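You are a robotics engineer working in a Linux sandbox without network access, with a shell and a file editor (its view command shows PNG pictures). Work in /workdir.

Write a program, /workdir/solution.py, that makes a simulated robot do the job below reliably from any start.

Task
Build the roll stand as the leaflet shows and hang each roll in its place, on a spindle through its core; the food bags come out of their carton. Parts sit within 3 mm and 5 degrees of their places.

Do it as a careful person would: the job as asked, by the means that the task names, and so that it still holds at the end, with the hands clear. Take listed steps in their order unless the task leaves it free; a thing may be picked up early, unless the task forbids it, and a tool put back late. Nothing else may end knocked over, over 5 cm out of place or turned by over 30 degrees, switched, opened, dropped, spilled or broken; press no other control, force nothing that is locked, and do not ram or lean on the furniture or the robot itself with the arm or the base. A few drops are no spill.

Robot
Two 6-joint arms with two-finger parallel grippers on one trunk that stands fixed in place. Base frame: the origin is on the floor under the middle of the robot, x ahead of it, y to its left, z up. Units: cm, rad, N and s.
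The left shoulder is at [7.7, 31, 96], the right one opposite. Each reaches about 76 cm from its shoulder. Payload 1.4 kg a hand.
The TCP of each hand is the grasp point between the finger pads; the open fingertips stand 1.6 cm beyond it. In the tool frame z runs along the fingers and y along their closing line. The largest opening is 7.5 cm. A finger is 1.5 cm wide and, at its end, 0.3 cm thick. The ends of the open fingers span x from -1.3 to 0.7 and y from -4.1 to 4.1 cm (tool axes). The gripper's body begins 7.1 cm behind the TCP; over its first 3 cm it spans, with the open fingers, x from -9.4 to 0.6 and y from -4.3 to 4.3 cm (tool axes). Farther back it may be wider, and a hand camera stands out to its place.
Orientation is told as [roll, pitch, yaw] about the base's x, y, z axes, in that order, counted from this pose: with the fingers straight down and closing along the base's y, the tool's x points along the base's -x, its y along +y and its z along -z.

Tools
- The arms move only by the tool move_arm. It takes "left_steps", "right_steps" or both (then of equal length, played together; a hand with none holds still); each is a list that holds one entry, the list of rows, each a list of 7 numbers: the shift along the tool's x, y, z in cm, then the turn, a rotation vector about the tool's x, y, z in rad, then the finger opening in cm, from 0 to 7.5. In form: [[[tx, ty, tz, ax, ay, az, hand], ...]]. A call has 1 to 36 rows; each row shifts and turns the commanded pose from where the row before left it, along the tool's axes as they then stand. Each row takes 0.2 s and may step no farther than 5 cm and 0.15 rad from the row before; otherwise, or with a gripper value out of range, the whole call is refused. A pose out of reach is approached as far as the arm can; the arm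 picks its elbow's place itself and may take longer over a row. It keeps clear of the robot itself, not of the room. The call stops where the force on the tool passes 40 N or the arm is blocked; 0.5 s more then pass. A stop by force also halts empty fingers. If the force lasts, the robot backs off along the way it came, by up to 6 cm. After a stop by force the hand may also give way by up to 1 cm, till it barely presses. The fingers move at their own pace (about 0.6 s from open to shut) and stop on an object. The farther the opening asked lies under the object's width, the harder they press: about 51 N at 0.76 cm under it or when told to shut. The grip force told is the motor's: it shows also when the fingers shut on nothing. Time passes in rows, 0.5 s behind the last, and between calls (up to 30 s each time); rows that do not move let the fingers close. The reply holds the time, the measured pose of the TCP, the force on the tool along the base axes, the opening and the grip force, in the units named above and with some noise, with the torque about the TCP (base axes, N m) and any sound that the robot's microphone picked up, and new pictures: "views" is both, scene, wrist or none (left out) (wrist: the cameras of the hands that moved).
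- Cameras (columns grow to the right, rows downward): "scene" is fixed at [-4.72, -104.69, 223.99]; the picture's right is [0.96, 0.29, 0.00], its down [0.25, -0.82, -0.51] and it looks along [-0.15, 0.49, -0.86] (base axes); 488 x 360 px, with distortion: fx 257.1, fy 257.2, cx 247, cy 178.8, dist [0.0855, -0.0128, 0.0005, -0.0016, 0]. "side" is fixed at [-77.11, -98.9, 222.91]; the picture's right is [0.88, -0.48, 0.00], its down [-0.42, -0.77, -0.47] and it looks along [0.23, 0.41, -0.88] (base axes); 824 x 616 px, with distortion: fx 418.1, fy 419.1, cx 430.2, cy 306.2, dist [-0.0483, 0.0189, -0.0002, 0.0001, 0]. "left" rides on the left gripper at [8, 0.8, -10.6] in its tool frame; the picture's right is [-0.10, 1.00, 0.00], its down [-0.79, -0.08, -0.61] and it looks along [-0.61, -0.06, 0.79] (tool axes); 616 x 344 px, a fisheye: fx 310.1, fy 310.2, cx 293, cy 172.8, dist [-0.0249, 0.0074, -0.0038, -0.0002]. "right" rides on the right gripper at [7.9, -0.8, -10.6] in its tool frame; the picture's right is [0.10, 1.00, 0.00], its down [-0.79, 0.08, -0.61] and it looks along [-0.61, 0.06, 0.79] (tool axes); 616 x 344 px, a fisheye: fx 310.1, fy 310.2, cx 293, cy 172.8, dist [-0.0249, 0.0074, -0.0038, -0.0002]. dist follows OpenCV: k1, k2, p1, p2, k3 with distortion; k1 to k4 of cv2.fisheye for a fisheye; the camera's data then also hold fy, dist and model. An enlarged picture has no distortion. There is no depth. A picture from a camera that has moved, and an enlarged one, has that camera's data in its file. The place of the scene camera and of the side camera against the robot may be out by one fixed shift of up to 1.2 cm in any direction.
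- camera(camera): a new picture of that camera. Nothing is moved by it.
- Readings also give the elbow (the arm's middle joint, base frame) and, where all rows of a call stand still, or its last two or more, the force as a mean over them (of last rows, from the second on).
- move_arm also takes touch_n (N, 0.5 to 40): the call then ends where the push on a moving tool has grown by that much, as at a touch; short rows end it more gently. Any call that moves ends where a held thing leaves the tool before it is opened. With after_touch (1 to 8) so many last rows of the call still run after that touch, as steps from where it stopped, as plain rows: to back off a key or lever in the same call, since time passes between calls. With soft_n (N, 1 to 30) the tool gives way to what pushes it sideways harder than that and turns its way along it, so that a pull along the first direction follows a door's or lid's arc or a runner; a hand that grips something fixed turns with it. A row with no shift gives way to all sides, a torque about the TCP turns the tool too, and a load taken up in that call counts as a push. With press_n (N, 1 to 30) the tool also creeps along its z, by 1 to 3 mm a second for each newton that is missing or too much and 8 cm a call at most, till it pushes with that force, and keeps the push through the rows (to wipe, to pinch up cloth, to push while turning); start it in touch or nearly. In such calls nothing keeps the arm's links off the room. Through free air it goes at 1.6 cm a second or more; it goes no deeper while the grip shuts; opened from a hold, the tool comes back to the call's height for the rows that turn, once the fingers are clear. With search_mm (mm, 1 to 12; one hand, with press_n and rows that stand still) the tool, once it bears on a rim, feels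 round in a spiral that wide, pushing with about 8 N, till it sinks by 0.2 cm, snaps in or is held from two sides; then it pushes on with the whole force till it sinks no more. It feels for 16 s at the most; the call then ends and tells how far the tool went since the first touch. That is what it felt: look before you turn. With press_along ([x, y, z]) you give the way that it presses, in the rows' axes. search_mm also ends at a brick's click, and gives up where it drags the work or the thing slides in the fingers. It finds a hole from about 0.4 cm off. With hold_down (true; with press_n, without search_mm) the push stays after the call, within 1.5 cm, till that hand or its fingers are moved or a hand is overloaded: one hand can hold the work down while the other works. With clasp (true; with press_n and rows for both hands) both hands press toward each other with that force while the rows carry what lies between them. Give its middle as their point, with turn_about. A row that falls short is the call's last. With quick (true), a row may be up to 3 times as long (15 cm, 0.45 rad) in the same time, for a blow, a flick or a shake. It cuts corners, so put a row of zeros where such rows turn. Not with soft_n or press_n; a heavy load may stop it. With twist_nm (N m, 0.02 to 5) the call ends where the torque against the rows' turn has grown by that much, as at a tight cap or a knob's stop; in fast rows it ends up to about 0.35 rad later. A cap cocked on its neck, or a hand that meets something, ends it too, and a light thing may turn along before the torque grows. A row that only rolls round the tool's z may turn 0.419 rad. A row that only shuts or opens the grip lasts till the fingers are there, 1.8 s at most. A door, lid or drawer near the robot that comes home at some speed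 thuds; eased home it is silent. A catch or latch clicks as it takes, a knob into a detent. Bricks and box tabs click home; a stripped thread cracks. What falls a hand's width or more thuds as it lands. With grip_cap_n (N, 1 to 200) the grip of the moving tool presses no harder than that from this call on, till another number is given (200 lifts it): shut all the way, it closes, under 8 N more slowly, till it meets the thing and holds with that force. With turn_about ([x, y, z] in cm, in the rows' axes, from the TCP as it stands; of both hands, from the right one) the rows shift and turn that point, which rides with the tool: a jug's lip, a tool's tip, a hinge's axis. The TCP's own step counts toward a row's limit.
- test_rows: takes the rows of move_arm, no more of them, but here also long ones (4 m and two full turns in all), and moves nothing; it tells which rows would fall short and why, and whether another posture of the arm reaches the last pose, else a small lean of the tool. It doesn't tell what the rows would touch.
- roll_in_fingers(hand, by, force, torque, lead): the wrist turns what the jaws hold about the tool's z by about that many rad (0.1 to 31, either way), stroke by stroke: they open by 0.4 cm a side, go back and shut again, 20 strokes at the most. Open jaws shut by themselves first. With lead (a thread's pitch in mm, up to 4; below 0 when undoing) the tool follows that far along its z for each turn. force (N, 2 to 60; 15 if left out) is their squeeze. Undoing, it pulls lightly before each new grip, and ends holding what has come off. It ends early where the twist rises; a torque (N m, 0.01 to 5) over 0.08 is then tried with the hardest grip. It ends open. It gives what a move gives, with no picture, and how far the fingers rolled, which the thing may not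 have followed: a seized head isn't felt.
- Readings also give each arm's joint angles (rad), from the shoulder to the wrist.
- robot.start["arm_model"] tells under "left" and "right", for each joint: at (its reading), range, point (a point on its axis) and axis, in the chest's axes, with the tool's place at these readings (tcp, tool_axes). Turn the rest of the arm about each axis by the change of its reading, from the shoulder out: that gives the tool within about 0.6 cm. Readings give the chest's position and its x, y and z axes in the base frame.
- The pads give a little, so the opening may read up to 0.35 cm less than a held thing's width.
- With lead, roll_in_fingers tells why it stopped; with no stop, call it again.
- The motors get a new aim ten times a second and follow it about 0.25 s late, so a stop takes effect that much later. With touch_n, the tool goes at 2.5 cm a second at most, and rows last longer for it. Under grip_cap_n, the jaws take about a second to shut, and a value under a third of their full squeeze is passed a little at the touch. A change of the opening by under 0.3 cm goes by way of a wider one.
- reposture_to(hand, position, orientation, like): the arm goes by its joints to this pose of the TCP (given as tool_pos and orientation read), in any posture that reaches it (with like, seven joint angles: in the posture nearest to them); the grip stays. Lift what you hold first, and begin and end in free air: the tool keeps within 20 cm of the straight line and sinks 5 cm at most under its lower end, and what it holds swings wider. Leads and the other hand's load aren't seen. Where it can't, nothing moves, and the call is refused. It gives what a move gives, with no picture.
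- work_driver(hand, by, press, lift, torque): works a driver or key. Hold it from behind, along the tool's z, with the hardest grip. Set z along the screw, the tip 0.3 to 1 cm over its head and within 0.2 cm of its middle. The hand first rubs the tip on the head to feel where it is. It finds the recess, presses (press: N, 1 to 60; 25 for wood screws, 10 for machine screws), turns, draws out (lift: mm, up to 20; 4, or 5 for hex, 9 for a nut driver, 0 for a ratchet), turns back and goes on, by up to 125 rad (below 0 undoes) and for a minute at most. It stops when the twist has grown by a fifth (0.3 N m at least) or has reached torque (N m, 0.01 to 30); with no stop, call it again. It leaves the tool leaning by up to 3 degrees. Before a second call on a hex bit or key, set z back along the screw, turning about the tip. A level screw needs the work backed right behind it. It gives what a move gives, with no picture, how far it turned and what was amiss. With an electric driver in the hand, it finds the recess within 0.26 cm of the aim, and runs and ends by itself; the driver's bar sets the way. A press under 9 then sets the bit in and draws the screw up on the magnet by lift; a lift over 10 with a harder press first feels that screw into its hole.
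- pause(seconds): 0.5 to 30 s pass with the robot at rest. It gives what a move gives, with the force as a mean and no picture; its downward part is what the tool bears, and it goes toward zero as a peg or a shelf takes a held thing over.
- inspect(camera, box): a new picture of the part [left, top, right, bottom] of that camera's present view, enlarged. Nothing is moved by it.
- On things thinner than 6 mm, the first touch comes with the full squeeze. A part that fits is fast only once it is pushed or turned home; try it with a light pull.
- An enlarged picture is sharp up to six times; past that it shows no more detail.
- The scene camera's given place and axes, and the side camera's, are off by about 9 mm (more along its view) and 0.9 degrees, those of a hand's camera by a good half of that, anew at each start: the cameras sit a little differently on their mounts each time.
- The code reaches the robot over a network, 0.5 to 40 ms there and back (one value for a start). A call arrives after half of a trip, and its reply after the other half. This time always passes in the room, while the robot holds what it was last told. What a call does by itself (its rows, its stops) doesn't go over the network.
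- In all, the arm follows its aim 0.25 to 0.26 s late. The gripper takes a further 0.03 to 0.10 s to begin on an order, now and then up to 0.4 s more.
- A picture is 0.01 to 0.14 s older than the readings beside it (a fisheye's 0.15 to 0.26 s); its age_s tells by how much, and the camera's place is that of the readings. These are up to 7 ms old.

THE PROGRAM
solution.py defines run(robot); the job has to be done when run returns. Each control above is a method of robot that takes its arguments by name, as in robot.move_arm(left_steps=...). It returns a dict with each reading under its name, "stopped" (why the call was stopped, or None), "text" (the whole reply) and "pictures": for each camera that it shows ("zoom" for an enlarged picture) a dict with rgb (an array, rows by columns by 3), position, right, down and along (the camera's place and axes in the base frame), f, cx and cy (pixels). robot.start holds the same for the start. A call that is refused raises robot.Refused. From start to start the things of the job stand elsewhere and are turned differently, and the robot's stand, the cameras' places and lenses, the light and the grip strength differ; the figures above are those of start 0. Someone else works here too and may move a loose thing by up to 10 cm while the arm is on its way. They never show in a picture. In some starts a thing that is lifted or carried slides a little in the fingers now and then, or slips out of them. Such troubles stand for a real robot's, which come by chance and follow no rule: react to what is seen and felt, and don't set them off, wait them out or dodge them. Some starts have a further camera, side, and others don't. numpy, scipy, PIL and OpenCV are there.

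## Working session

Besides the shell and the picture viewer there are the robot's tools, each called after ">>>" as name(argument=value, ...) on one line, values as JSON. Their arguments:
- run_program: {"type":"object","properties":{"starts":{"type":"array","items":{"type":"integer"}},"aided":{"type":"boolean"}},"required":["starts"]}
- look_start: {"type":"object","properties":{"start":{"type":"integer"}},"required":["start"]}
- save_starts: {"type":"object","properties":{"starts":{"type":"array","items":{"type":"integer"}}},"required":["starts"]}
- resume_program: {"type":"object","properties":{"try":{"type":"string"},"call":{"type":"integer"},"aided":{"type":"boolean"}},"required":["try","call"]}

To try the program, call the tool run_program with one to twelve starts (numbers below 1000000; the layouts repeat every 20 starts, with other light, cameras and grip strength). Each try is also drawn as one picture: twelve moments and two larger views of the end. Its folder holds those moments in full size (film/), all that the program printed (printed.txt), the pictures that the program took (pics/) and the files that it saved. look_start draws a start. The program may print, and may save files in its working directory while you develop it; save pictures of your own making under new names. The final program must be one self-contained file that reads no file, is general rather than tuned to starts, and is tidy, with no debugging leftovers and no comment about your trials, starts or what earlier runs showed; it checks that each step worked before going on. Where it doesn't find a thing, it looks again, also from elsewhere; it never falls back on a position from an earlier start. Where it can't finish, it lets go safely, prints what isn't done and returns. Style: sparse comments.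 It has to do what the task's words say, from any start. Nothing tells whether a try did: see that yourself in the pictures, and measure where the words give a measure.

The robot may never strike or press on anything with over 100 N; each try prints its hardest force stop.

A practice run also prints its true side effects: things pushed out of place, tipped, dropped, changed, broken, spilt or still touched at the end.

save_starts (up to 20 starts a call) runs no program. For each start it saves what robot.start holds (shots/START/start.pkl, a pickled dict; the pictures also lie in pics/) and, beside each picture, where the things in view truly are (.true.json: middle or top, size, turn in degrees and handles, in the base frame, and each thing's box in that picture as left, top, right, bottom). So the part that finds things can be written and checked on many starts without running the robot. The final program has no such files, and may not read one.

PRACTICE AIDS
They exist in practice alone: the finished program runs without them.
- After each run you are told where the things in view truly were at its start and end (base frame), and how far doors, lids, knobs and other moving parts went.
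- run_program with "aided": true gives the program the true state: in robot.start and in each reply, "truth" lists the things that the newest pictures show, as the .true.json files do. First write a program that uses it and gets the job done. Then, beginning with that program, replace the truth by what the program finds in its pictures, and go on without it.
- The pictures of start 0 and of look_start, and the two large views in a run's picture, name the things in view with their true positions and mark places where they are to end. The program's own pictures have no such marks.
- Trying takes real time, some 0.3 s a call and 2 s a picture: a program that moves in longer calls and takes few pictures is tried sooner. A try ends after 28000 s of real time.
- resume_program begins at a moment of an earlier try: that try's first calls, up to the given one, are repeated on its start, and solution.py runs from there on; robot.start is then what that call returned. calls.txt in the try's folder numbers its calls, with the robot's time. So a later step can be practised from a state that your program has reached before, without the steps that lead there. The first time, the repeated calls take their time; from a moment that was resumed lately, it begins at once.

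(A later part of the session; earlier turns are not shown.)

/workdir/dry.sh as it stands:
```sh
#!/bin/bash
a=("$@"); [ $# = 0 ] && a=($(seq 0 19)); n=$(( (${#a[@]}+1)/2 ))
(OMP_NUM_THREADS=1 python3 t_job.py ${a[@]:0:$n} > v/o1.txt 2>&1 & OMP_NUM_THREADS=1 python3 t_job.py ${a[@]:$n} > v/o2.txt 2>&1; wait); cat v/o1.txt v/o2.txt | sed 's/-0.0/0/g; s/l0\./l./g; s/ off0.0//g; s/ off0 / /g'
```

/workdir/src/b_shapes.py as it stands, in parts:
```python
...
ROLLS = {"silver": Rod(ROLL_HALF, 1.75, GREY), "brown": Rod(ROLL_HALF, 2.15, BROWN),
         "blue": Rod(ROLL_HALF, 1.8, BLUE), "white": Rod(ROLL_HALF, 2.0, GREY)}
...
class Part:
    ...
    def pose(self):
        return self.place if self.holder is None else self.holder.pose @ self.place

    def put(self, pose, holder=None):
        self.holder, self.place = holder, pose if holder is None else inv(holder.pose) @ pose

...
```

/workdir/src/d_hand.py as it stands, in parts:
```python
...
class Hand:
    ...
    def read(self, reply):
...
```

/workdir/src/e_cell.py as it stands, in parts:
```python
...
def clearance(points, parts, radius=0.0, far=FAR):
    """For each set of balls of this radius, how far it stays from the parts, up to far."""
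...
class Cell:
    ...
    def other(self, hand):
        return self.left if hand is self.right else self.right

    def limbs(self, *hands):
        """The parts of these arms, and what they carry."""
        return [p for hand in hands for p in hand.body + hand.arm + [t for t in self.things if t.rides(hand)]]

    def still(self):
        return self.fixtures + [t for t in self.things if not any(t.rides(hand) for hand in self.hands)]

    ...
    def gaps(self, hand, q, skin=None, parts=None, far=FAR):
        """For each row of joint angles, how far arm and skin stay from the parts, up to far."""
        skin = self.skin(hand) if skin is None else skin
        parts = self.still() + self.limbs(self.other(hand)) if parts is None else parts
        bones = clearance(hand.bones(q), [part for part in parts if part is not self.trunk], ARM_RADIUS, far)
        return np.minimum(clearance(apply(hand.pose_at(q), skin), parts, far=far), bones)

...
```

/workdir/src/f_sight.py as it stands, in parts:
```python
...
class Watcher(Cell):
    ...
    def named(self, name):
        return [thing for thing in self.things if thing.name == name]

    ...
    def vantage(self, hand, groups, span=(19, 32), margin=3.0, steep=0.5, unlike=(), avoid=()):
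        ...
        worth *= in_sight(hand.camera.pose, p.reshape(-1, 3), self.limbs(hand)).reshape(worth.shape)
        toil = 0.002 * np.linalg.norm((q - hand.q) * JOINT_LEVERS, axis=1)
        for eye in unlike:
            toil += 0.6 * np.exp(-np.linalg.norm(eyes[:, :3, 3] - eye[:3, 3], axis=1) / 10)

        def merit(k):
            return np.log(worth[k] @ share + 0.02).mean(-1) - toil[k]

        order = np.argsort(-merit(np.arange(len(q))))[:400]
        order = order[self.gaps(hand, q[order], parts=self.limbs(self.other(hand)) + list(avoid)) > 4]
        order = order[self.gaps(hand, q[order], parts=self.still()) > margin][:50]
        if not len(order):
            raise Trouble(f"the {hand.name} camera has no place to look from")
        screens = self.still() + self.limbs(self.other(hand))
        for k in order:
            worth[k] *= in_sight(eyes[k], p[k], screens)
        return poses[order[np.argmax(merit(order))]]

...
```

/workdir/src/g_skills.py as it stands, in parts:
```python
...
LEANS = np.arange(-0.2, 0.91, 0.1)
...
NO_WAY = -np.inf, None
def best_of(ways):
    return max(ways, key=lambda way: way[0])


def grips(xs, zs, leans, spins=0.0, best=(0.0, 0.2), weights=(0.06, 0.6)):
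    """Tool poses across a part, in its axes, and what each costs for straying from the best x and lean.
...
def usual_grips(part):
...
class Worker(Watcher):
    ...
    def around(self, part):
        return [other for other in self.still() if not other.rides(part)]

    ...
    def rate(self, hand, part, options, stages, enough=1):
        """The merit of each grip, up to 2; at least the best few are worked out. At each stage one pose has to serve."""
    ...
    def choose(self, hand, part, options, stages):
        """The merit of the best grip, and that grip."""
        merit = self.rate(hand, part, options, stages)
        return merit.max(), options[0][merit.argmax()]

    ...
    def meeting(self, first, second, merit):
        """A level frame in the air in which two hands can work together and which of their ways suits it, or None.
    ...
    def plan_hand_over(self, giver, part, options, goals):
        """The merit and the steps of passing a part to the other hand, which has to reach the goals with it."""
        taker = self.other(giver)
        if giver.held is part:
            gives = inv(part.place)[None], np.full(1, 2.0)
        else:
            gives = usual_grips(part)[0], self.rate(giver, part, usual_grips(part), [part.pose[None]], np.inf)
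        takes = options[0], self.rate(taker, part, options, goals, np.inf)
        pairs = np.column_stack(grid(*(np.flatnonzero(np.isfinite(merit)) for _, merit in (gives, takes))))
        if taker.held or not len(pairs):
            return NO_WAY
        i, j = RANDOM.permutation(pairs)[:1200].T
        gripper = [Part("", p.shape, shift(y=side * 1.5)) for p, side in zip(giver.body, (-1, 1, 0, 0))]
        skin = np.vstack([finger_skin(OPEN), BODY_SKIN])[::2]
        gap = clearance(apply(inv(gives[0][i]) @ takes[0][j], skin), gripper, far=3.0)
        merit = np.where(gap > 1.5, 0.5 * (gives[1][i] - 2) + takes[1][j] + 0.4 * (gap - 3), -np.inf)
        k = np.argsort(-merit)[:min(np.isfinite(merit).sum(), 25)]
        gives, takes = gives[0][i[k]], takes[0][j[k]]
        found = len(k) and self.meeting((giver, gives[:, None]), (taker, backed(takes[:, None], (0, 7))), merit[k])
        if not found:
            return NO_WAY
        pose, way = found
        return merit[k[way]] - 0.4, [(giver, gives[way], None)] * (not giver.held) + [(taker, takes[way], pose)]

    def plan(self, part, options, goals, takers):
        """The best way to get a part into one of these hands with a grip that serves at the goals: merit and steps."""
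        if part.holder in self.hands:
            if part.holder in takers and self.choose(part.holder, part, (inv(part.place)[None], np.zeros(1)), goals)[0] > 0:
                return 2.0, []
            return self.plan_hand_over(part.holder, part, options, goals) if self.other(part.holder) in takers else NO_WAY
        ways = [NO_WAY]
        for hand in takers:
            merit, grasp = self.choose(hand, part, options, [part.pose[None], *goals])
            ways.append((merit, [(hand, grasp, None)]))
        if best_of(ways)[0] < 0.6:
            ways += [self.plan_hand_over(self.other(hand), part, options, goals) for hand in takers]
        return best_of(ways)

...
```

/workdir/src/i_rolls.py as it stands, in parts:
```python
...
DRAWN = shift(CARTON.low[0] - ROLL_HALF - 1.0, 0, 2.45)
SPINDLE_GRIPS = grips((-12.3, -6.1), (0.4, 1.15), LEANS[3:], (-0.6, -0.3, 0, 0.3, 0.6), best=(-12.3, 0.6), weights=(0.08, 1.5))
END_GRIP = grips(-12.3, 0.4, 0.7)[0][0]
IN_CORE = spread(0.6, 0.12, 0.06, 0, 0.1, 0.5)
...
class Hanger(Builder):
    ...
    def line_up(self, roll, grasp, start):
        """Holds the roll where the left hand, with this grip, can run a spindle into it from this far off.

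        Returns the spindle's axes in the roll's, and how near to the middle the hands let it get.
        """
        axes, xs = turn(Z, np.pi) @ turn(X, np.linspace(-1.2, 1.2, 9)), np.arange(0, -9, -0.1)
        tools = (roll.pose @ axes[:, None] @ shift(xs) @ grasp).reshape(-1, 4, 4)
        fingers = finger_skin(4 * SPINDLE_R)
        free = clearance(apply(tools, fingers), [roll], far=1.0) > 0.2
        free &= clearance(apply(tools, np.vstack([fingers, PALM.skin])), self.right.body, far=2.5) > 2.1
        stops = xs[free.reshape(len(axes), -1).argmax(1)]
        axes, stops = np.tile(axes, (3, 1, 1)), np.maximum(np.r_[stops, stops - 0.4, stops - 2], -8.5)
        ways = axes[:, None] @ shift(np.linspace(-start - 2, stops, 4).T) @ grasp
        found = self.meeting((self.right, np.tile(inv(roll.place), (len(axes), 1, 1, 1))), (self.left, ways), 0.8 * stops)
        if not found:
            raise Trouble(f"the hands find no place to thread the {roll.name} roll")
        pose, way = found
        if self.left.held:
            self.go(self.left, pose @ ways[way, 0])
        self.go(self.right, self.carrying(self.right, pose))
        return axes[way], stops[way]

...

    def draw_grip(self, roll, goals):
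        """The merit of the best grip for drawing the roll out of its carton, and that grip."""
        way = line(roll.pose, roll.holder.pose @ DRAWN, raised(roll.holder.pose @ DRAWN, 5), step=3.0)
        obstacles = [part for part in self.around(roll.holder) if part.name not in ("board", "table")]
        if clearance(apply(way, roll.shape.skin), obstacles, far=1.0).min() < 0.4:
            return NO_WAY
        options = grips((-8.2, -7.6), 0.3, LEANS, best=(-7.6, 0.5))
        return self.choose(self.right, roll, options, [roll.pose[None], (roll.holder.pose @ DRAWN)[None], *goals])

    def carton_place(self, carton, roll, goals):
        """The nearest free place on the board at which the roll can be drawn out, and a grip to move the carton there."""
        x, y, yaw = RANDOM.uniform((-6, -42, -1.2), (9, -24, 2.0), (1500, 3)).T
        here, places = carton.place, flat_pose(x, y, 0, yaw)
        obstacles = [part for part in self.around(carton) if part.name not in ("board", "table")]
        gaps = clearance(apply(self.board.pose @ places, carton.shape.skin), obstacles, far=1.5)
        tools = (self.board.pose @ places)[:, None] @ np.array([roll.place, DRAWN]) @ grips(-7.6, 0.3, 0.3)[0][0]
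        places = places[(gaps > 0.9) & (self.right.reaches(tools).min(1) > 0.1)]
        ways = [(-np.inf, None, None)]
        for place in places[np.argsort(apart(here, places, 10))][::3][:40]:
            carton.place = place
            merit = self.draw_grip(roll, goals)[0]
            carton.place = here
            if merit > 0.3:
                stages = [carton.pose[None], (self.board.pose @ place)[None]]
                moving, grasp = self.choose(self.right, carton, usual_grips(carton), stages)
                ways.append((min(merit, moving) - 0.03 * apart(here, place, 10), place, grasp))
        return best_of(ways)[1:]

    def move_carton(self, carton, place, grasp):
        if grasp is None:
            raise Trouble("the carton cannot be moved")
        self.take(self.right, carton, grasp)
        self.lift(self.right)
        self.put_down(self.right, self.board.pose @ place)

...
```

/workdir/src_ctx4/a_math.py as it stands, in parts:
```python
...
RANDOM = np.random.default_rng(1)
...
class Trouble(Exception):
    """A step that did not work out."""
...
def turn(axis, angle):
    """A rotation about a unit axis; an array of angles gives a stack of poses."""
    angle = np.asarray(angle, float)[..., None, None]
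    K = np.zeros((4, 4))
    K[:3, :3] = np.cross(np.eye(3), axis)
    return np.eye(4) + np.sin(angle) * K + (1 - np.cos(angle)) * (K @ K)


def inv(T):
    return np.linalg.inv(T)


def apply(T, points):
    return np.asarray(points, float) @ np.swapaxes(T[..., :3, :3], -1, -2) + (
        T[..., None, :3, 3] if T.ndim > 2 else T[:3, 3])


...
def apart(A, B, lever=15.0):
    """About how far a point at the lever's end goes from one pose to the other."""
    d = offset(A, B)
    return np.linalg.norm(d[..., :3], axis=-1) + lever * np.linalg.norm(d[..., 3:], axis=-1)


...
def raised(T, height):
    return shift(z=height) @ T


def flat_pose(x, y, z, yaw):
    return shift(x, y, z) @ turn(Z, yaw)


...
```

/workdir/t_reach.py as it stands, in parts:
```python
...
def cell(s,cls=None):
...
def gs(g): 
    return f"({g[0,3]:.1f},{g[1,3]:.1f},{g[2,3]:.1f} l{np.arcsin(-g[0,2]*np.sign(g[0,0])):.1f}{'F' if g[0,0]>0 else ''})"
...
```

```bash
cd /workdir && python3 - <<'E'
p='src/i_rolls.py';s=open(p).read()
s=s.replace("turn(X, np.linspace(-1.2, 1.2, 9))","turn(X, np.linspace(-1.75, 1.75, 11))")
s=s.replace('''        stops = xs[free.reshape(len(axes), -1).argmax(1)]
        axes, stops = np.tile(axes, (3, 1, 1)), np.maximum(np.r_[stops, stops - 0.4, stops - 2], -8.5)
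''','''        free = free.reshape(len(axes), -1)
        axes, stops = axes[free.any(1)], xs[free[free.any(1)].argmax(1)]
        axes, stops = np.tile(axes, (3, 1, 1)), np.maximum(np.r_[stops, stops - 0.4, stops - 2], xs[-1])
''')
s=s.replace("np.arange(0, -9, -0.1)","np.arange(0, -8.5, -0.1)")
s=s.replace('''        found = self.meeting((self.right, np.tile(inv(roll.place), (len(axes), 1, 1, 1))), (self.left, ways), 0.8 * stops)
''','''        holds = np.tile(inv(roll.place), (len(ways), 1, 1, 1))
        found = len(ways) and self.meeting((self.right, holds), (self.left, ways), 0.8 * stops)
''')
open(p,'w').write(s)
p='src/f_sight.py';s=open(p).read()
s=s.replace('''        order = np.argsort(-merit(np.arange(len(q))))[:400]
        order = order[self.gaps(hand, q[order], parts=self.limbs(self.other(hand)) + list(avoid)) > 4]
        order = order[self.gaps(hand, q[order], parts=self.still()) > margin][:50]
        if not len(order):
            raise Trouble(f"the {hand.name} camera has no place to look from")
''','''        order = []
        for some in np.array_split(np.argsort(-merit(np.arange(len(q)))), len(q) // 150 + 1):
            if len(order) < 50:
                some = some[self.gaps(hand, q[some], parts=self.limbs(self.other(hand)) + list(avoid), far=4.5) > 4]
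                order += list(some[self.gaps(hand, q[some], parts=self.still(), far=margin + 0.5) > margin])
        if not order:
            raise Trouble(f"the {hand.name} camera has no place to look from")
        order = order[:70]
''')
open(p,'w').write(s)
E
cat > t_h1.py <<'E'
from t_reach import *
c=cell(11,Builder);B=c.base.pose
for seat,p in zip(c.grooves,c.named('panel')): p.put(B@seat.places[0],c.base)
p=c.named('rail')[0];seat=c.notches[0];G,cost=usual_grips(p);p.put(B@c.notches[1].places[0],c.base)
m=c.rate(c.right,p,(G,cost),[p.pose[None]],np.inf);print([(gs(G[i]),round(m[i],1)) for i in np.flatnonzero(np.isfinite(m))])
m=c.rate(c.left,p,(G,cost),[B@seat.places],np.inf);print([(gs(G[i]),round(m[i],1)) for i in np.flatnonzero(np.isfinite(m))])
me=c.meeting
def mm(a,b,m): r=me(a,b,m);print([gs(g) for g in a[1][:,0]],[gs(g) for g in b[1][:,0]],r);return r
c.meeting=mm
print(c.plan_hand_over(c.right,p,(G,cost),[B@seat.places])[0])
E
python3 t_h1.py; ./dry.sh 9 19
```

```text
[('(-9.0,0.0,2.1 l0.0)', np.float64(1.3)), ('(-9.0,0.0,2.1 l0.1)', np.float64(1.4)), ('(-9.0,0.0,2.1 l0.2)', np.float64(1.5)), ('(-9.0,0.0,2.1 l0.3)', np.float64(1.4)), ('(-9.0,0.0,2.1 l0.4)', np.float64(1.3)), ('(-9.0,0.0,2.1 l0.5)', np.float64(0.4)), ('(-9.0,0.0,2.1 l0.6)', np.float64(-0.5)), ('(-7.5,0.0,2.1 l0.0)', np.float64(0.2)), ('(-7.5,0.0,2.1 l0.1)', np.float64(1.5)), ('(-7.5,0.0,2.1 l0.2)', np.float64(1.5)), ('(-7.5,0.0,2.1 l0.3)', np.float64(1.5)), ('(-7.5,0.0,2.1 l0.4)', np.float64(1.4)), ('(-7.5,0.0,2.1 l0.5)', np.float64(1.4)), ('(-7.5,0.0,2.1 l0.6)', np.float64(1.3)), ('(-7.5,0.0,2.1 l0.7)', np.float64(1.0)), ('(-7.5,0.0,2.1 l0.8)', np.float64(0.4)), ('(-7.5,0.0,2.1 l0.9)', np.float64(-0.1)), ('(-6.0,0.0,2.1 l0.1)', np.float64(1.6)), ('(-6.0,0.0,2.1 l0.2)', np.float64(1.6)),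 ('(-6.0,0.0,2.1 l0.3)', np.float64(1.6)), ('(-6.0,0.0,2.1 l0.4)', np.float64(1.5)), ('(-6.0,0.0,2.1 l0.5)', np.float64(1.5)), ('(-6.0,0.0,2.1 l0.6)', np.float64(1.4)), ('(-6.0,0.0,2.1 l0.7)', np.float64(1.1)), ('(-6.0,0.0,2.1 l0.8)', np.float64(0.5)), ('(-6.0,0.0,2.1 l0.9)', np.float64(-0.5)), ('(-4.5,0.0,2.1 l0.2)', np.float64(1.7)), ('(-4.5,0.0,2.1 l0.3)', np.float64(1.7)), ('(-4.5,0.0,2.1 l0.4)', np.float64(1.6)), ('(-4.5,0.0,2.1 l0.5)', np.float64(1.5)), ('(-4.5,0.0,2.1 l0.6)', np.float64(1.5)), ('(-4.5,0.0,2.1 l0.7)', np.float64(1.4)), ('(-4.5,0.0,2.1 l0.8)', np.float64(0.8)), ('(-3.0,0.0,2.1 l0.2)', np.float64(1.8)), ('(-3.0,0.0,2.1 l0.3)', np.float64(1.8)), ('(-3.0,0.0,2.1 l0.4)', np.float64(1.7)), ('(-3.0,0.0,2.1 l0.5)', np.float64(1.6)), ('(-3.0,0.0,2.1 l0.6)', np.float64(1.6)), ('(-3.0,0.0,2.1 l0.7)', np.float64(1.5)), ('(-3.0,0.0,2.1 l0.8)', np.float64(1.4)), ('(-3.0,0.0,2.1 l0.9)', np.float64(-0.0)), ('(-1.5,0.0,2.1 l0.3)', np.float64(1.8)), ('(-1.5,0.0,2.1 l0.4)', np.float64(1.8)), ('(-1.5,0.0,2.1 l0.5)', np.float64(1.7)), ('(-1.5,0.0,2.1 l0.6)', np.float64(1.7)), ('(-1.5,0.0,2.1 l0.7)', np.float64(1.0)), ('(-1.5,0.0,2.1 l0.8)', np.float64(0.5)), ('(0.0,0.0,2.1 l0.3)', np.float64(1.4)), ('(0.0,0.0,2.1 l0.4)', np.float64(1.9)), ('(0.0,0.0,2.1 l0.5)', np.float64(1.8)), ('(0.0,0.0,2.1 l0.6)', np.float64(1.0)), ('(0.0,0.0,2.1 l0.7)', np.float64(0.0)), ('(1.5,0.0,2.1 l0.4)', np.float64(1.8)), ('(1.5,0.0,2.1 l0.5)', np.float64(1.3)), ('(1.5,0.0,2.1 l0.6)', np.float64(0.1)), ('(3.0,0.0,2.1 l0.4)', np.float64(0.1)), ('(3.0,0.0,2.1 l0.5)', np.float64(1.2)), ('(4.5,0.0,2.1 l0.5)', np.float64(1.5)), ('(4.5,0.0,2.1 l0.6)', np.float64(0.5)), ('(6.0,0.0,2.1 l0.6)', np.float64(0.6)), ('(7.5,0.0,2.1 l0.6)', np.float64(0.6)), ('(-1.2,0.2,1.6 l-0.1)', np.float64(0.9)), ('(-1.2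,0.2,1.6 l0.0)', np.float64(0.7)), ('(-1.2,0.2,1.6 l0.1)', np.float64(0.0)), ('(-0.9,0.2,1.6 l-0.1)', np.float64(0.9)), ('(-0.9,0.2,1.6 l0.0)', np.float64(0.7)), ('(-0.9,0.2,1.6 l0.1)', np.float64(0.1)), ('(-0.6,0.2,1.6 l-0.1)', np.float64(0.9)), ('(-0.6,0.2,1.6 l0.0)', np.float64(0.7)), ('(-0.6,0.2,1.6 l0.1)', np.float64(0.1)), ('(-0.3,0.2,1.6 l-0.1)', np.float64(0.9)), ('(-0.3,0.2,1.6 l0.0)', np.float64(0.8)), ('(-0.3,0.2,1.6 l0.1)', np.float64(0.1)), ('(0.0,0.2,1.6 l-0.1)', np.float64(0.9)), ('(0.0,0.2,1.6 l0.0)', np.float64(0.8)), ('(0.0,0.2,1.6 l0.1)', np.float64(0.2)), ('(0.3,0.2,1.6 l-0.1)', np.float64(0.8)), ('(0.3,0.2,1.6 l0.0)', np.float64(0.8)), ('(0.3,0.2,1.6 l0.1)', np.float64(0.1)), ('(0.6,0.2,1.6 l-0.1)', np.float64(0.8)), ('(0.6,0.2,1.6 l0.0)', np.float64(0.8)), ('(0.6,0.2,1.6 l0.1)', np.float64(0.1)), ('(0.9,0.2,1.6 l-0.1)', np.float64(0.8)), ('(0.9,0.2,1.6 l0.0)', np.float64(0.8)), ('(0.9,0.2,1.6 l0.1)', np.float64(0.1)), ('(1.2,0.2,1.6 l-0.1)', np.float64(0.7)), ('(1.2,0.2,1.6 l0.0)', np.float64(0.8)), ('(1.2,0.2,1.6 l0.1)', np.float64(0.1))]
[('(-0.6,-0.2,1.6 l-0.1)', np.float64(0.2)), ('(0.6,0.2,1.6 l-0.1F)', np.float64(0.2)), ('(-0.3,-0.2,1.6 l-0.1)', np.float64(0.0)), ('(0.3,0.2,1.6 l-0.1F)', np.float64(0.0)), ('(0.3,-0.2,1.6 l0.0)', np.float64(0.2)), ('(-0.3,0.2,1.6 l-0.0F)', np.float64(0.2)), ('(0.6,-0.2,1.6 l0.0)', np.float64(0.2)), ('(-0.6,0.2,1.6 l-0.0F)', np.float64(0.2))]
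['(-6.0,0.0,2.1 l0.6)', '(-7.5,0.0,2.1 l0.4)', '(-6.0,0.0,2.1 l0.5)', '(-7.5,0.0,2.1 l0.5)', '(-7.5,0.0,2.1 l0.4)', '(-9.0,0.0,2.1 l0.4)', '(-6.0,0.0,2.1 l0.5)', '(-6.0,0.0,2.1 l0.6)', '(-7.5,0.0,2.1 l0.6)', '(-4.5,0.0,2.1 l0.7)', '(-7.5,0.0,2.1 l0.4)', '(-7.5,0.0,2.1 l0.5)', '(-9.0,0.0,2.1 l0.3)', '(-6.0,0.0,2.1 l0.6)', '(-9.0,0.0,2.1 l0.4)', '(-7.5,0.0,2.1 l0.5)', '(-4.5,0.0,2.1 l0.7)', '(-7.5,0.0,2.1 l0.6)', '(-9.0,0.0,2.1 l0.4)', '(-9.0,0.0,2.1 l0.3)', '(-7.5,0.0,2.1 l0.6)', '(-9.0,0.0,2.1 l0.3)', '(-6.0,0.0,2.1 l0.4)', '(-6.0,0.0,2.1 l0.5)', '(-4.5,0.0,2.1 l0.6)'] ['(-0.6,-0.2,1.6 l-0.1)', '(-0.6,-0.2,1.6 l-0.1)', '(0.3,-0.2,1.6 l0.0)', '(-0.6,-0.2,1.6 l-0.1)', '(0.3,-0.2,1.6 l0.0)', '(-0.6,-0.2,1.6 l-0.1)', '(0.6,-0.2,1.6 l0.0)', '(0.3,-0.2,1.6 l0.0)', '(-0.6,-0.2,1.6 l-0.1)', '(0.6,-0.2,1.6 l0.0)', '(0.6,-0.2,1.6 l0.0)', '(0.3,-0.2,1.6 l0.0)', '(0.6,-0.2,1.6 l0.0)', '(0.6,-0.2,1.6 l0.0)', '(0.3,-0.2,1.6 l0.0)', '(0.6,-0.2,1.6 l0.0)', '(0.3,-0.2,1.6 l0.0)', '(0.3,-0.2,1.6 l0.0)', '(0.6,-0.2,1.6 l0.0)', '(0.3,-0.2,1.6 l0.0)', '(0.6,-0.2,1.6 l0.0)', '(-0.6,-0.2,1.6 l-0.1)', '(0.6,-0.2,1.6 l0.0)', '(-0.6,-0.2,1.6 l-0.1)', '(0.6,-0.2,1.6 l0.0)'] None
-inf
9 L:pa(1 l.3) L:pa(1 l.3) L:ra(0 l.2) L:ra(0 l.2) R:si(-2 l.2) L:sp(-6 l.1) off6.4 L:sp(-12 l.7) R:br(-3 l.3) L:sp(-6 l.1) off6.4 L:sp(-12 l.7) R:bl(-3 l.4) L:sp(-6 l.1) off6.4 L:sp(-12 l.7) 
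   !! Trouble('the carton cannot be moved') step:27 load:234 unpack:215 move_carton:206 | rows 1632 calls 221 looks 33 25s
19 L:pa(1 l.6) L:pa(1 l.3) L:ra(0 l.5) L:ra(0 l.2) R:sp(4 l-0.2) L:sp(-12 l.5) R:si(-3 l.0) R:sp(4 l-0.2) L:sp(-12 l.6) R:br(-3 l.2) R:sp(-4 l.1) L:sp(-12 l.6) R:bl(-3 l.2) R:sp(-4 l.3) L:sp(-12 l.6) R:wh(-0 l0) off0.1 | rows 2108 calls 265 looks 40 44s
```

```bash
cd /workdir && python3 - <<'E'
p='src/i_rolls.py';s=open(p).read()
i=s.index("    def draw_grip(");j=s.index("    def move_carton(")
s=s[:i]+'''    def draw_grip(self, roll, goals):
        """The merit of the best grip for drawing the roll out of its carton, and that grip."""
        if self.way_out(roll.holder, roll.holder.pose[None])[0] < 0.4:
            return NO_WAY
        return self.choose(self.right, roll, DRAW_GRIPS, [roll.pose[None], (roll.holder.pose @ DRAWN)[None], *goals])

    def obstacles(self, part):
        return [other for other in self.around(part) if other.name not in ("board", "table")]

    def way_out(self, carton, poses):
        """With the carton at each of these poses, how far the roll stays from other things as it comes out."""
        skin = apply(np.array([DRAWN, raised(DRAWN, 4)]), ROLLS["white"].skin).reshape(-1, 3)
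        return clearance(apply(poses, skin), self.obstacles(carton), far=1.5)

    def carton_place(self, carton, roll, goals):
        """A free place near by at which the roll can be drawn out, and a grip to move the carton there."""
        x, y, yaw = RANDOM.uniform((-6, -42, -0.8), (9, -24, 2.0), (4000, 3)).T
        here, places = carton.place, flat_pose(x, y, 0, yaw)
        places = places[clearance(apply(self.board.pose @ places, carton.shape.skin), self.obstacles(carton), far=1.0) > 0.9]
        places = places[self.way_out(carton, self.board.pose @ places) > 0.8]
        ease = self.ease(self.right, roll, (self.board.pose @ places @ DRAWN)[:, None], DRAW_GRIPS[0][::7]).max(1)
        ways = [(-np.inf, None, None)]
        for place in places[np.argsort(apart(here, places, 10) - 60 * ease)][:60:3]:
            carton.place = place
            merit = self.draw_grip(roll, goals)[0]
            carton.place = here
            stages = [carton.pose[None], (self.board.pose @ place)[None]]
            moving, grasp = self.choose(self.right, carton, usual_grips(carton), stages)
            ways.append((min(merit, moving) - 0.02 * apart(here, place, 10), place, grasp))
        return best_of(ways)[1:]

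'''+s[j:]
s=s.replace('''END_GRIP = ''','''DRAW_GRIPS = grips((-8.2, -7.6), 0.3, LEANS, best=(-7.6, 0.5))
END_GRIP = ''')
open(p,'w').write(s)
p='src/g_skills.py';s=open(p).read()
s=s.replace("min(np.isfinite(merit).sum(), 25)","min(np.isfinite(merit).sum(), 200)").replace("if best_of(ways)[0] < 0.6:","if best_of(ways)[0] < 0.2:")
open(p,'w').write(s)
E
./dry.sh
```

```text
0 L:pa(-5 l.8) L:pa(1 l.4) L:ra(4 l.3) R:ra(1 l0H) L:ra(0 l.2) R:si(-2 l.2) L:sp(-12 l.6) R:br(-3 l.4) L:sp(-12 l.6) R:bl(-3 l.4) L:sp(-12 l.6) R:ca(-2 l.2) put[  1. -41.],15 R:wh(-8 l.3) L:sp(-12 l.7) R:ca(-2 l.2) put[  0. -41.],0 | rows 1981 calls 260 looks 42 34s
1 L:pa(1 l.4) L:pa(1 l.3) L:ra(-3 l.7) L:ra(0 l.2) R:si(-4 l.4) L:sp(-6 l.6) off6.0 L:sp(-12 l.7) R:br(-3 l.4) L:sp(-6 l.6) off6.0 L:sp(-12 l.7) R:bl(-3 l.4) L:sp(-6 l.6) off6.0 L:sp(-12 l.7) R:ca(-2 l.2) put[ -4. -41.],38 R:wh(-8 l.3) L:sp(-6 l.6) off5.8 L:sp(-12 l.7) R:ca(-2 l.2) put[  0. -41.],3 | rows 2136 calls 301 looks 45 25s
2 L:pa(1 l.3) R:pa(1 l.4) L:pa(1 l.3) L:ra(4 l.1) R:ra(1 l0H) L:ra(0 l.2) R:si(-2 l.2) L:sp(-12 l.4) off0.4 R:br(-3 l.4) L:sp(-12 l.3) off0.1 R:bl(-3 l.4) L:sp(-12 l.4) R:ca(-2 l.2) put[  1. -41.],2 R:wh(-8 l.3) L:sp(-6 l.7) off5.9 L:sp(-12 l.7) | rows 2059 calls 273 looks 44 29s
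3 L:pa(-5 l.6) L:pa(1 l.3) L:ra(4 l.1) R:ra(0 l0H) L:ra(0 l.2) R:si(-2 l.2) L:sp(-12 l.6) R:br(-3 l.4) L:sp(-12 l.6) R:bl(-3 l.4) L:sp(-12 l.6) R:ca(-2 l.2) put[ -3. -41.],13 R:wh(-8 l.3) L:sp(-12 l.7) R:ca(-2 l.2) put[  0. -41.],2 | rows 1941 calls 259 looks 42 29s
4 L:pa(-1 l.6) L:pa(1 l.3) L:ra(-4 l.8) L:ra(0 l.2) R:si(-2 l.2) L:sp(-6 l.6) off6.0 L:sp(-12 l.7) R:br(-3 l.4) L:sp(-6 l.6) off6.0 L:sp(-12 l.7) R:bl(-3 l.4) L:sp(-6 l.6) off6.0 L:sp(-12 l.7) R:wh(-3 l.3) L:sp(-6 l.6) off5.8 L:sp(-12 l.7) | rows 1941 calls 272 looks 40 23s
5 L:pa(1 l.5) L:pa(1 l.3) L:ra(4 l.1) R:ra(1 l0H) L:ra(0 l.2) R:si(-2 l.2) L:sp(-12 l.5) R:br(-3 l.4) L:sp(-12 l.5) R:bl(-3 l.4) L:sp(-12 l.6) R:ca(-2 l.2) put[  2. -42.],19 R:wh(-8 l.3) L:sp(-12 l.5) R:ca(-2 l.2) put[  0. -41.],-1 | rows 1951 calls 259 looks 42 28s
6 L:pa(1 l.4) L:pa(1 l.3) L:ra(4 l.1) R:ra(1 l0H) L:ra(0 l.2) R:si(-2 l.2) L:sp(-12 l.4) R:br(-3 l.4) L:sp(-12 l.4) R:bl(-3 l.4) L:sp(-12 l.4) R:wh(-3 l.3) L:sp(-12 l.4) off0.3 | rows 1823 calls 231 looks 37 27s
7 L:pa(1 l.6) R:pa(1 l.4) L:pa(1 l.6) L:ra(4 l.2) R:ra(1 l0H) L:ra(0 l.5) R:si(-2 l.2) L:sp(-12 l.6) R:br(-3 l.4) L:sp(-12 l.6) R:bl(-3 l.4) L:sp(-12 l.6) R:wh(-3 l.3) L:sp(-12 l.7) | rows 1813 calls 243 looks 40 37s
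8 L:pa(-5 l.7) L:pa(1 l.3) L:ra(4 l.2) R:ra(0 l0H) 
   !! Trouble('the left hand cannot reach along its way') step:23 fill:124 fetch:293 let_go:199 slide:91 way_to:98 | rows 331 calls 51 looks 8 6s
9 L:pa(1 l.3) L:pa(1 l.3) L:ra(0 l.2) L:ra(0 l.2) R:si(-2 l.2) L:sp(-6 l.1) off6.4 L:sp(-12 l.7) R:br(-3 l.3) L:sp(-6 l.1) off6.4 L:sp(-12 l.7) R:bl(-3 l.4) L:sp(-6 l.1) off6.4 L:sp(-12 l.7) R:ca(-2 l.2) put[  8. -41.],42 R:wh(-8 l.3) L:sp(-6 l.1) off6.4 L:sp(-12 l.7) R:ca(-2 l.2) put[  0. -41.],0 | rows 2195 calls 301 looks 45 34s
10 L:pa(1 l.3) R:pa(1 l.3) L:pa(1 l.3) R:ra(-3 l.7) L:ra(0 l.2) R:si(-2 l.2) L:sp(-6 l.6) off6.2 L:sp(-12 l.7) R:br(-3 l.4) L:sp(-6 l.6) off6.0 L:sp(-12 l.7) R:bl(-3 l.4) L:sp(-6 l.6) off6.0 L:sp(-12 l.7) R:wh(-3 l0) L:sp(-6 l.6) off5.8 L:sp(-12 l.7) | rows 1971 calls 286 looks 43 37s
11 L:pa(1 l.4) L:pa(1 l.3) L:ra(0 l.2) 
   !! Trouble('no hand can bring the rear rail to its place') step:23 fill:123 | rows 337 calls 49 looks 9 6s
12 L:pa(1 l.3) L:pa(1 l.3) L:ra(4 l.1) R:ra(-1 l-0.1H) L:ra(0 l.2) R:si(-3 l.4) L:sp(-12 l.6) R:br(-3 l.4) L:sp(-12 l.6) R:bl(-3 l.4) L:sp(-12 l.6) R:ca(-2 l.2) put[  7. -41.],27 R:wh(-8 l.3) L:sp(-12 l.6) R:ca(-2 l.2) put[  0. -41.],-2 | rows 2040 calls 261 looks 42 23s
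13 L:pa(-5 l.6) L:pa(1 l.3) L:ra(4 l.2) R:ra(1 l0H) L:ra(0 l.2) R:si(-2 l.2) L:sp(-12 l.6) R:br(-3 l.4) L:sp(-12 l.6) R:bl(-3 l.4) L:sp(-12 l.6) R:wh(-3 l0) L:sp(-12 l.7) | rows 1749 calls 228 looks 37 21s
14 L:pa(-5 l.6) L:pa(1 l.3) L:ra(-6 l.3) R:ra(-8 l.7) 
   !! Trouble('the right hand cannot reach along its way') step:23 fill:124 insert:79 align:61 settle:100 way_to:98 | rows 375 calls 55 looks 8 6s
15 L:pa(1 l.3) L:pa(-5 l.9) L:ra(-6 l.7) R:ra(-9 l.3) L:ra(0 l.2) R:si(-2 l.2) L:sp(-12 l.6) R:br(-3 l.4) L:sp(-12 l.6) R:bl(-3 l.4) L:sp(-12 l.6) R:ca(-2 l.2) put[  1. -41.],4 R:wh(-8 l.3) L:sp(-6 l.1) off6.4 L:sp(-12 l.7) | rows 1951 calls 259 looks 41 26s
16 L:pa(-5 l.6) L:pa(1 l.3) L:ra(4 l.2) R:ra(1 l0H) L:ra(0 l.2) R:si(-3 l.4) L:sp(-12 l.3) off0.1 R:br(-3 l.4) L:sp(-12 l.3) off0.1 R:bl(-3 l.4) L:sp(-12 l.3) off0.1 R:ca(-2 l.2) put[  3. -41.],15 R:wh(-8 l.3) L:sp(-12 l.3) R:ca(-2 l.2) put[  0. -41.],-0 | rows 1998 calls 260 looks 42 31s
17 L:pa(-5 l.8) L:pa(1 l.4) L:ra(4 l.3) R:ra(1 l0H) L:ra(0 l.2) R:si(-3 l.4) L:sp(-12 l.6) R:br(-3 l.4) L:sp(-12 l.6) R:bl(-3 l.4) L:sp(-12 l.6) R:wh(-3 l.3) L:sp(-12 l.7) | rows 1767 calls 228 looks 37 22s
18 L:pa(-5 l.6) L:pa(1 l.3) L:ra(4 l.1) R:ra(1 l0H) L:ra(0 l.2) R:si(-2 l.2) L:sp(-12 l.6) R:br(-3 l.4) L:sp(-12 l.6) R:bl(-3 l.4) L:sp(-12 l.6) R:ca(-2 l.2) put[  2. -41.],14 R:wh(-8 l.3) L:sp(-12 l.7) R:ca(-2 l.2) put[  0. -41.],3 | rows 1982 calls 261 looks 42 29s
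19 L:pa(1 l.6) L:pa(1 l.3) L:ra(0 l.5) L:ra(0 l.2) R:sp(0 l.5) L:sp(-12 l.7) R:si(-3 l.0) R:sp(4 l-0.2) L:sp(-12 l.7) R:br(-3 l.2) R:sp(0 l.7) L:sp(-12 l.7) R:bl(-3 l.2) R:sp(0 l.4) L:sp(-12 l.8) R:wh(-0 l0) off0.2 | rows 2099 calls 265 looks 40 46s
```

```bash
cd /workdir && ls && wc -l src/*.py && cat build.sh
```

```text
base0.py
build.sh
calfit.pkl
coll.pkl
dev.py
dry.sh
fing.pkl
kin.py
lay.py
lg.py
meas.py
mont.py
pics
plot.py
reach.py
runs
shots
solution.py
src
src_ctx4
start0
t_base.py
t_board.py
t_cal.py
t_cam.py
t_col.py
t_coll.py
t_coll2.py
t_det.py
t_err.py
t_f2.py
t_f3.py
t_f4.py
t_fing.py
t_fit.py
t_fr.py
t_gap.py
t_gap2.py
t_h1.py
t_job.py
t_kin.py
t_mos.py
t_p.py
t_p2.py
t_p3.py
t_plat.py
t_reach.py
t_roll.py
t_z.py
t_z2.py
tab.py
tab2.py
v
z_coll.py
z_coll2.py
z_dev.py
z_ins.py
z_run.py
z_survey.py
z_zoom.py
zm.py
   180 src/a_math.py
   203 src/b_shapes.py
   299 src/c_vision.py
   142 src/d_hand.py
   202 src/e_cell.py
   345 src/f_sight.py
   294 src/g_skills.py
   124 src/h_job.py
   251 src/i_rolls.py
    34 src/j_run.py
  2074 total
#!/bin/bash
# build.sh [dev-suffix]  -> solution.py
cd /workdir; cat src/[a-y]_*.py $@ > solution.py; python3 -c "import ast;ast.parse(open('solution.py').read())" && wc -l solution.py
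```

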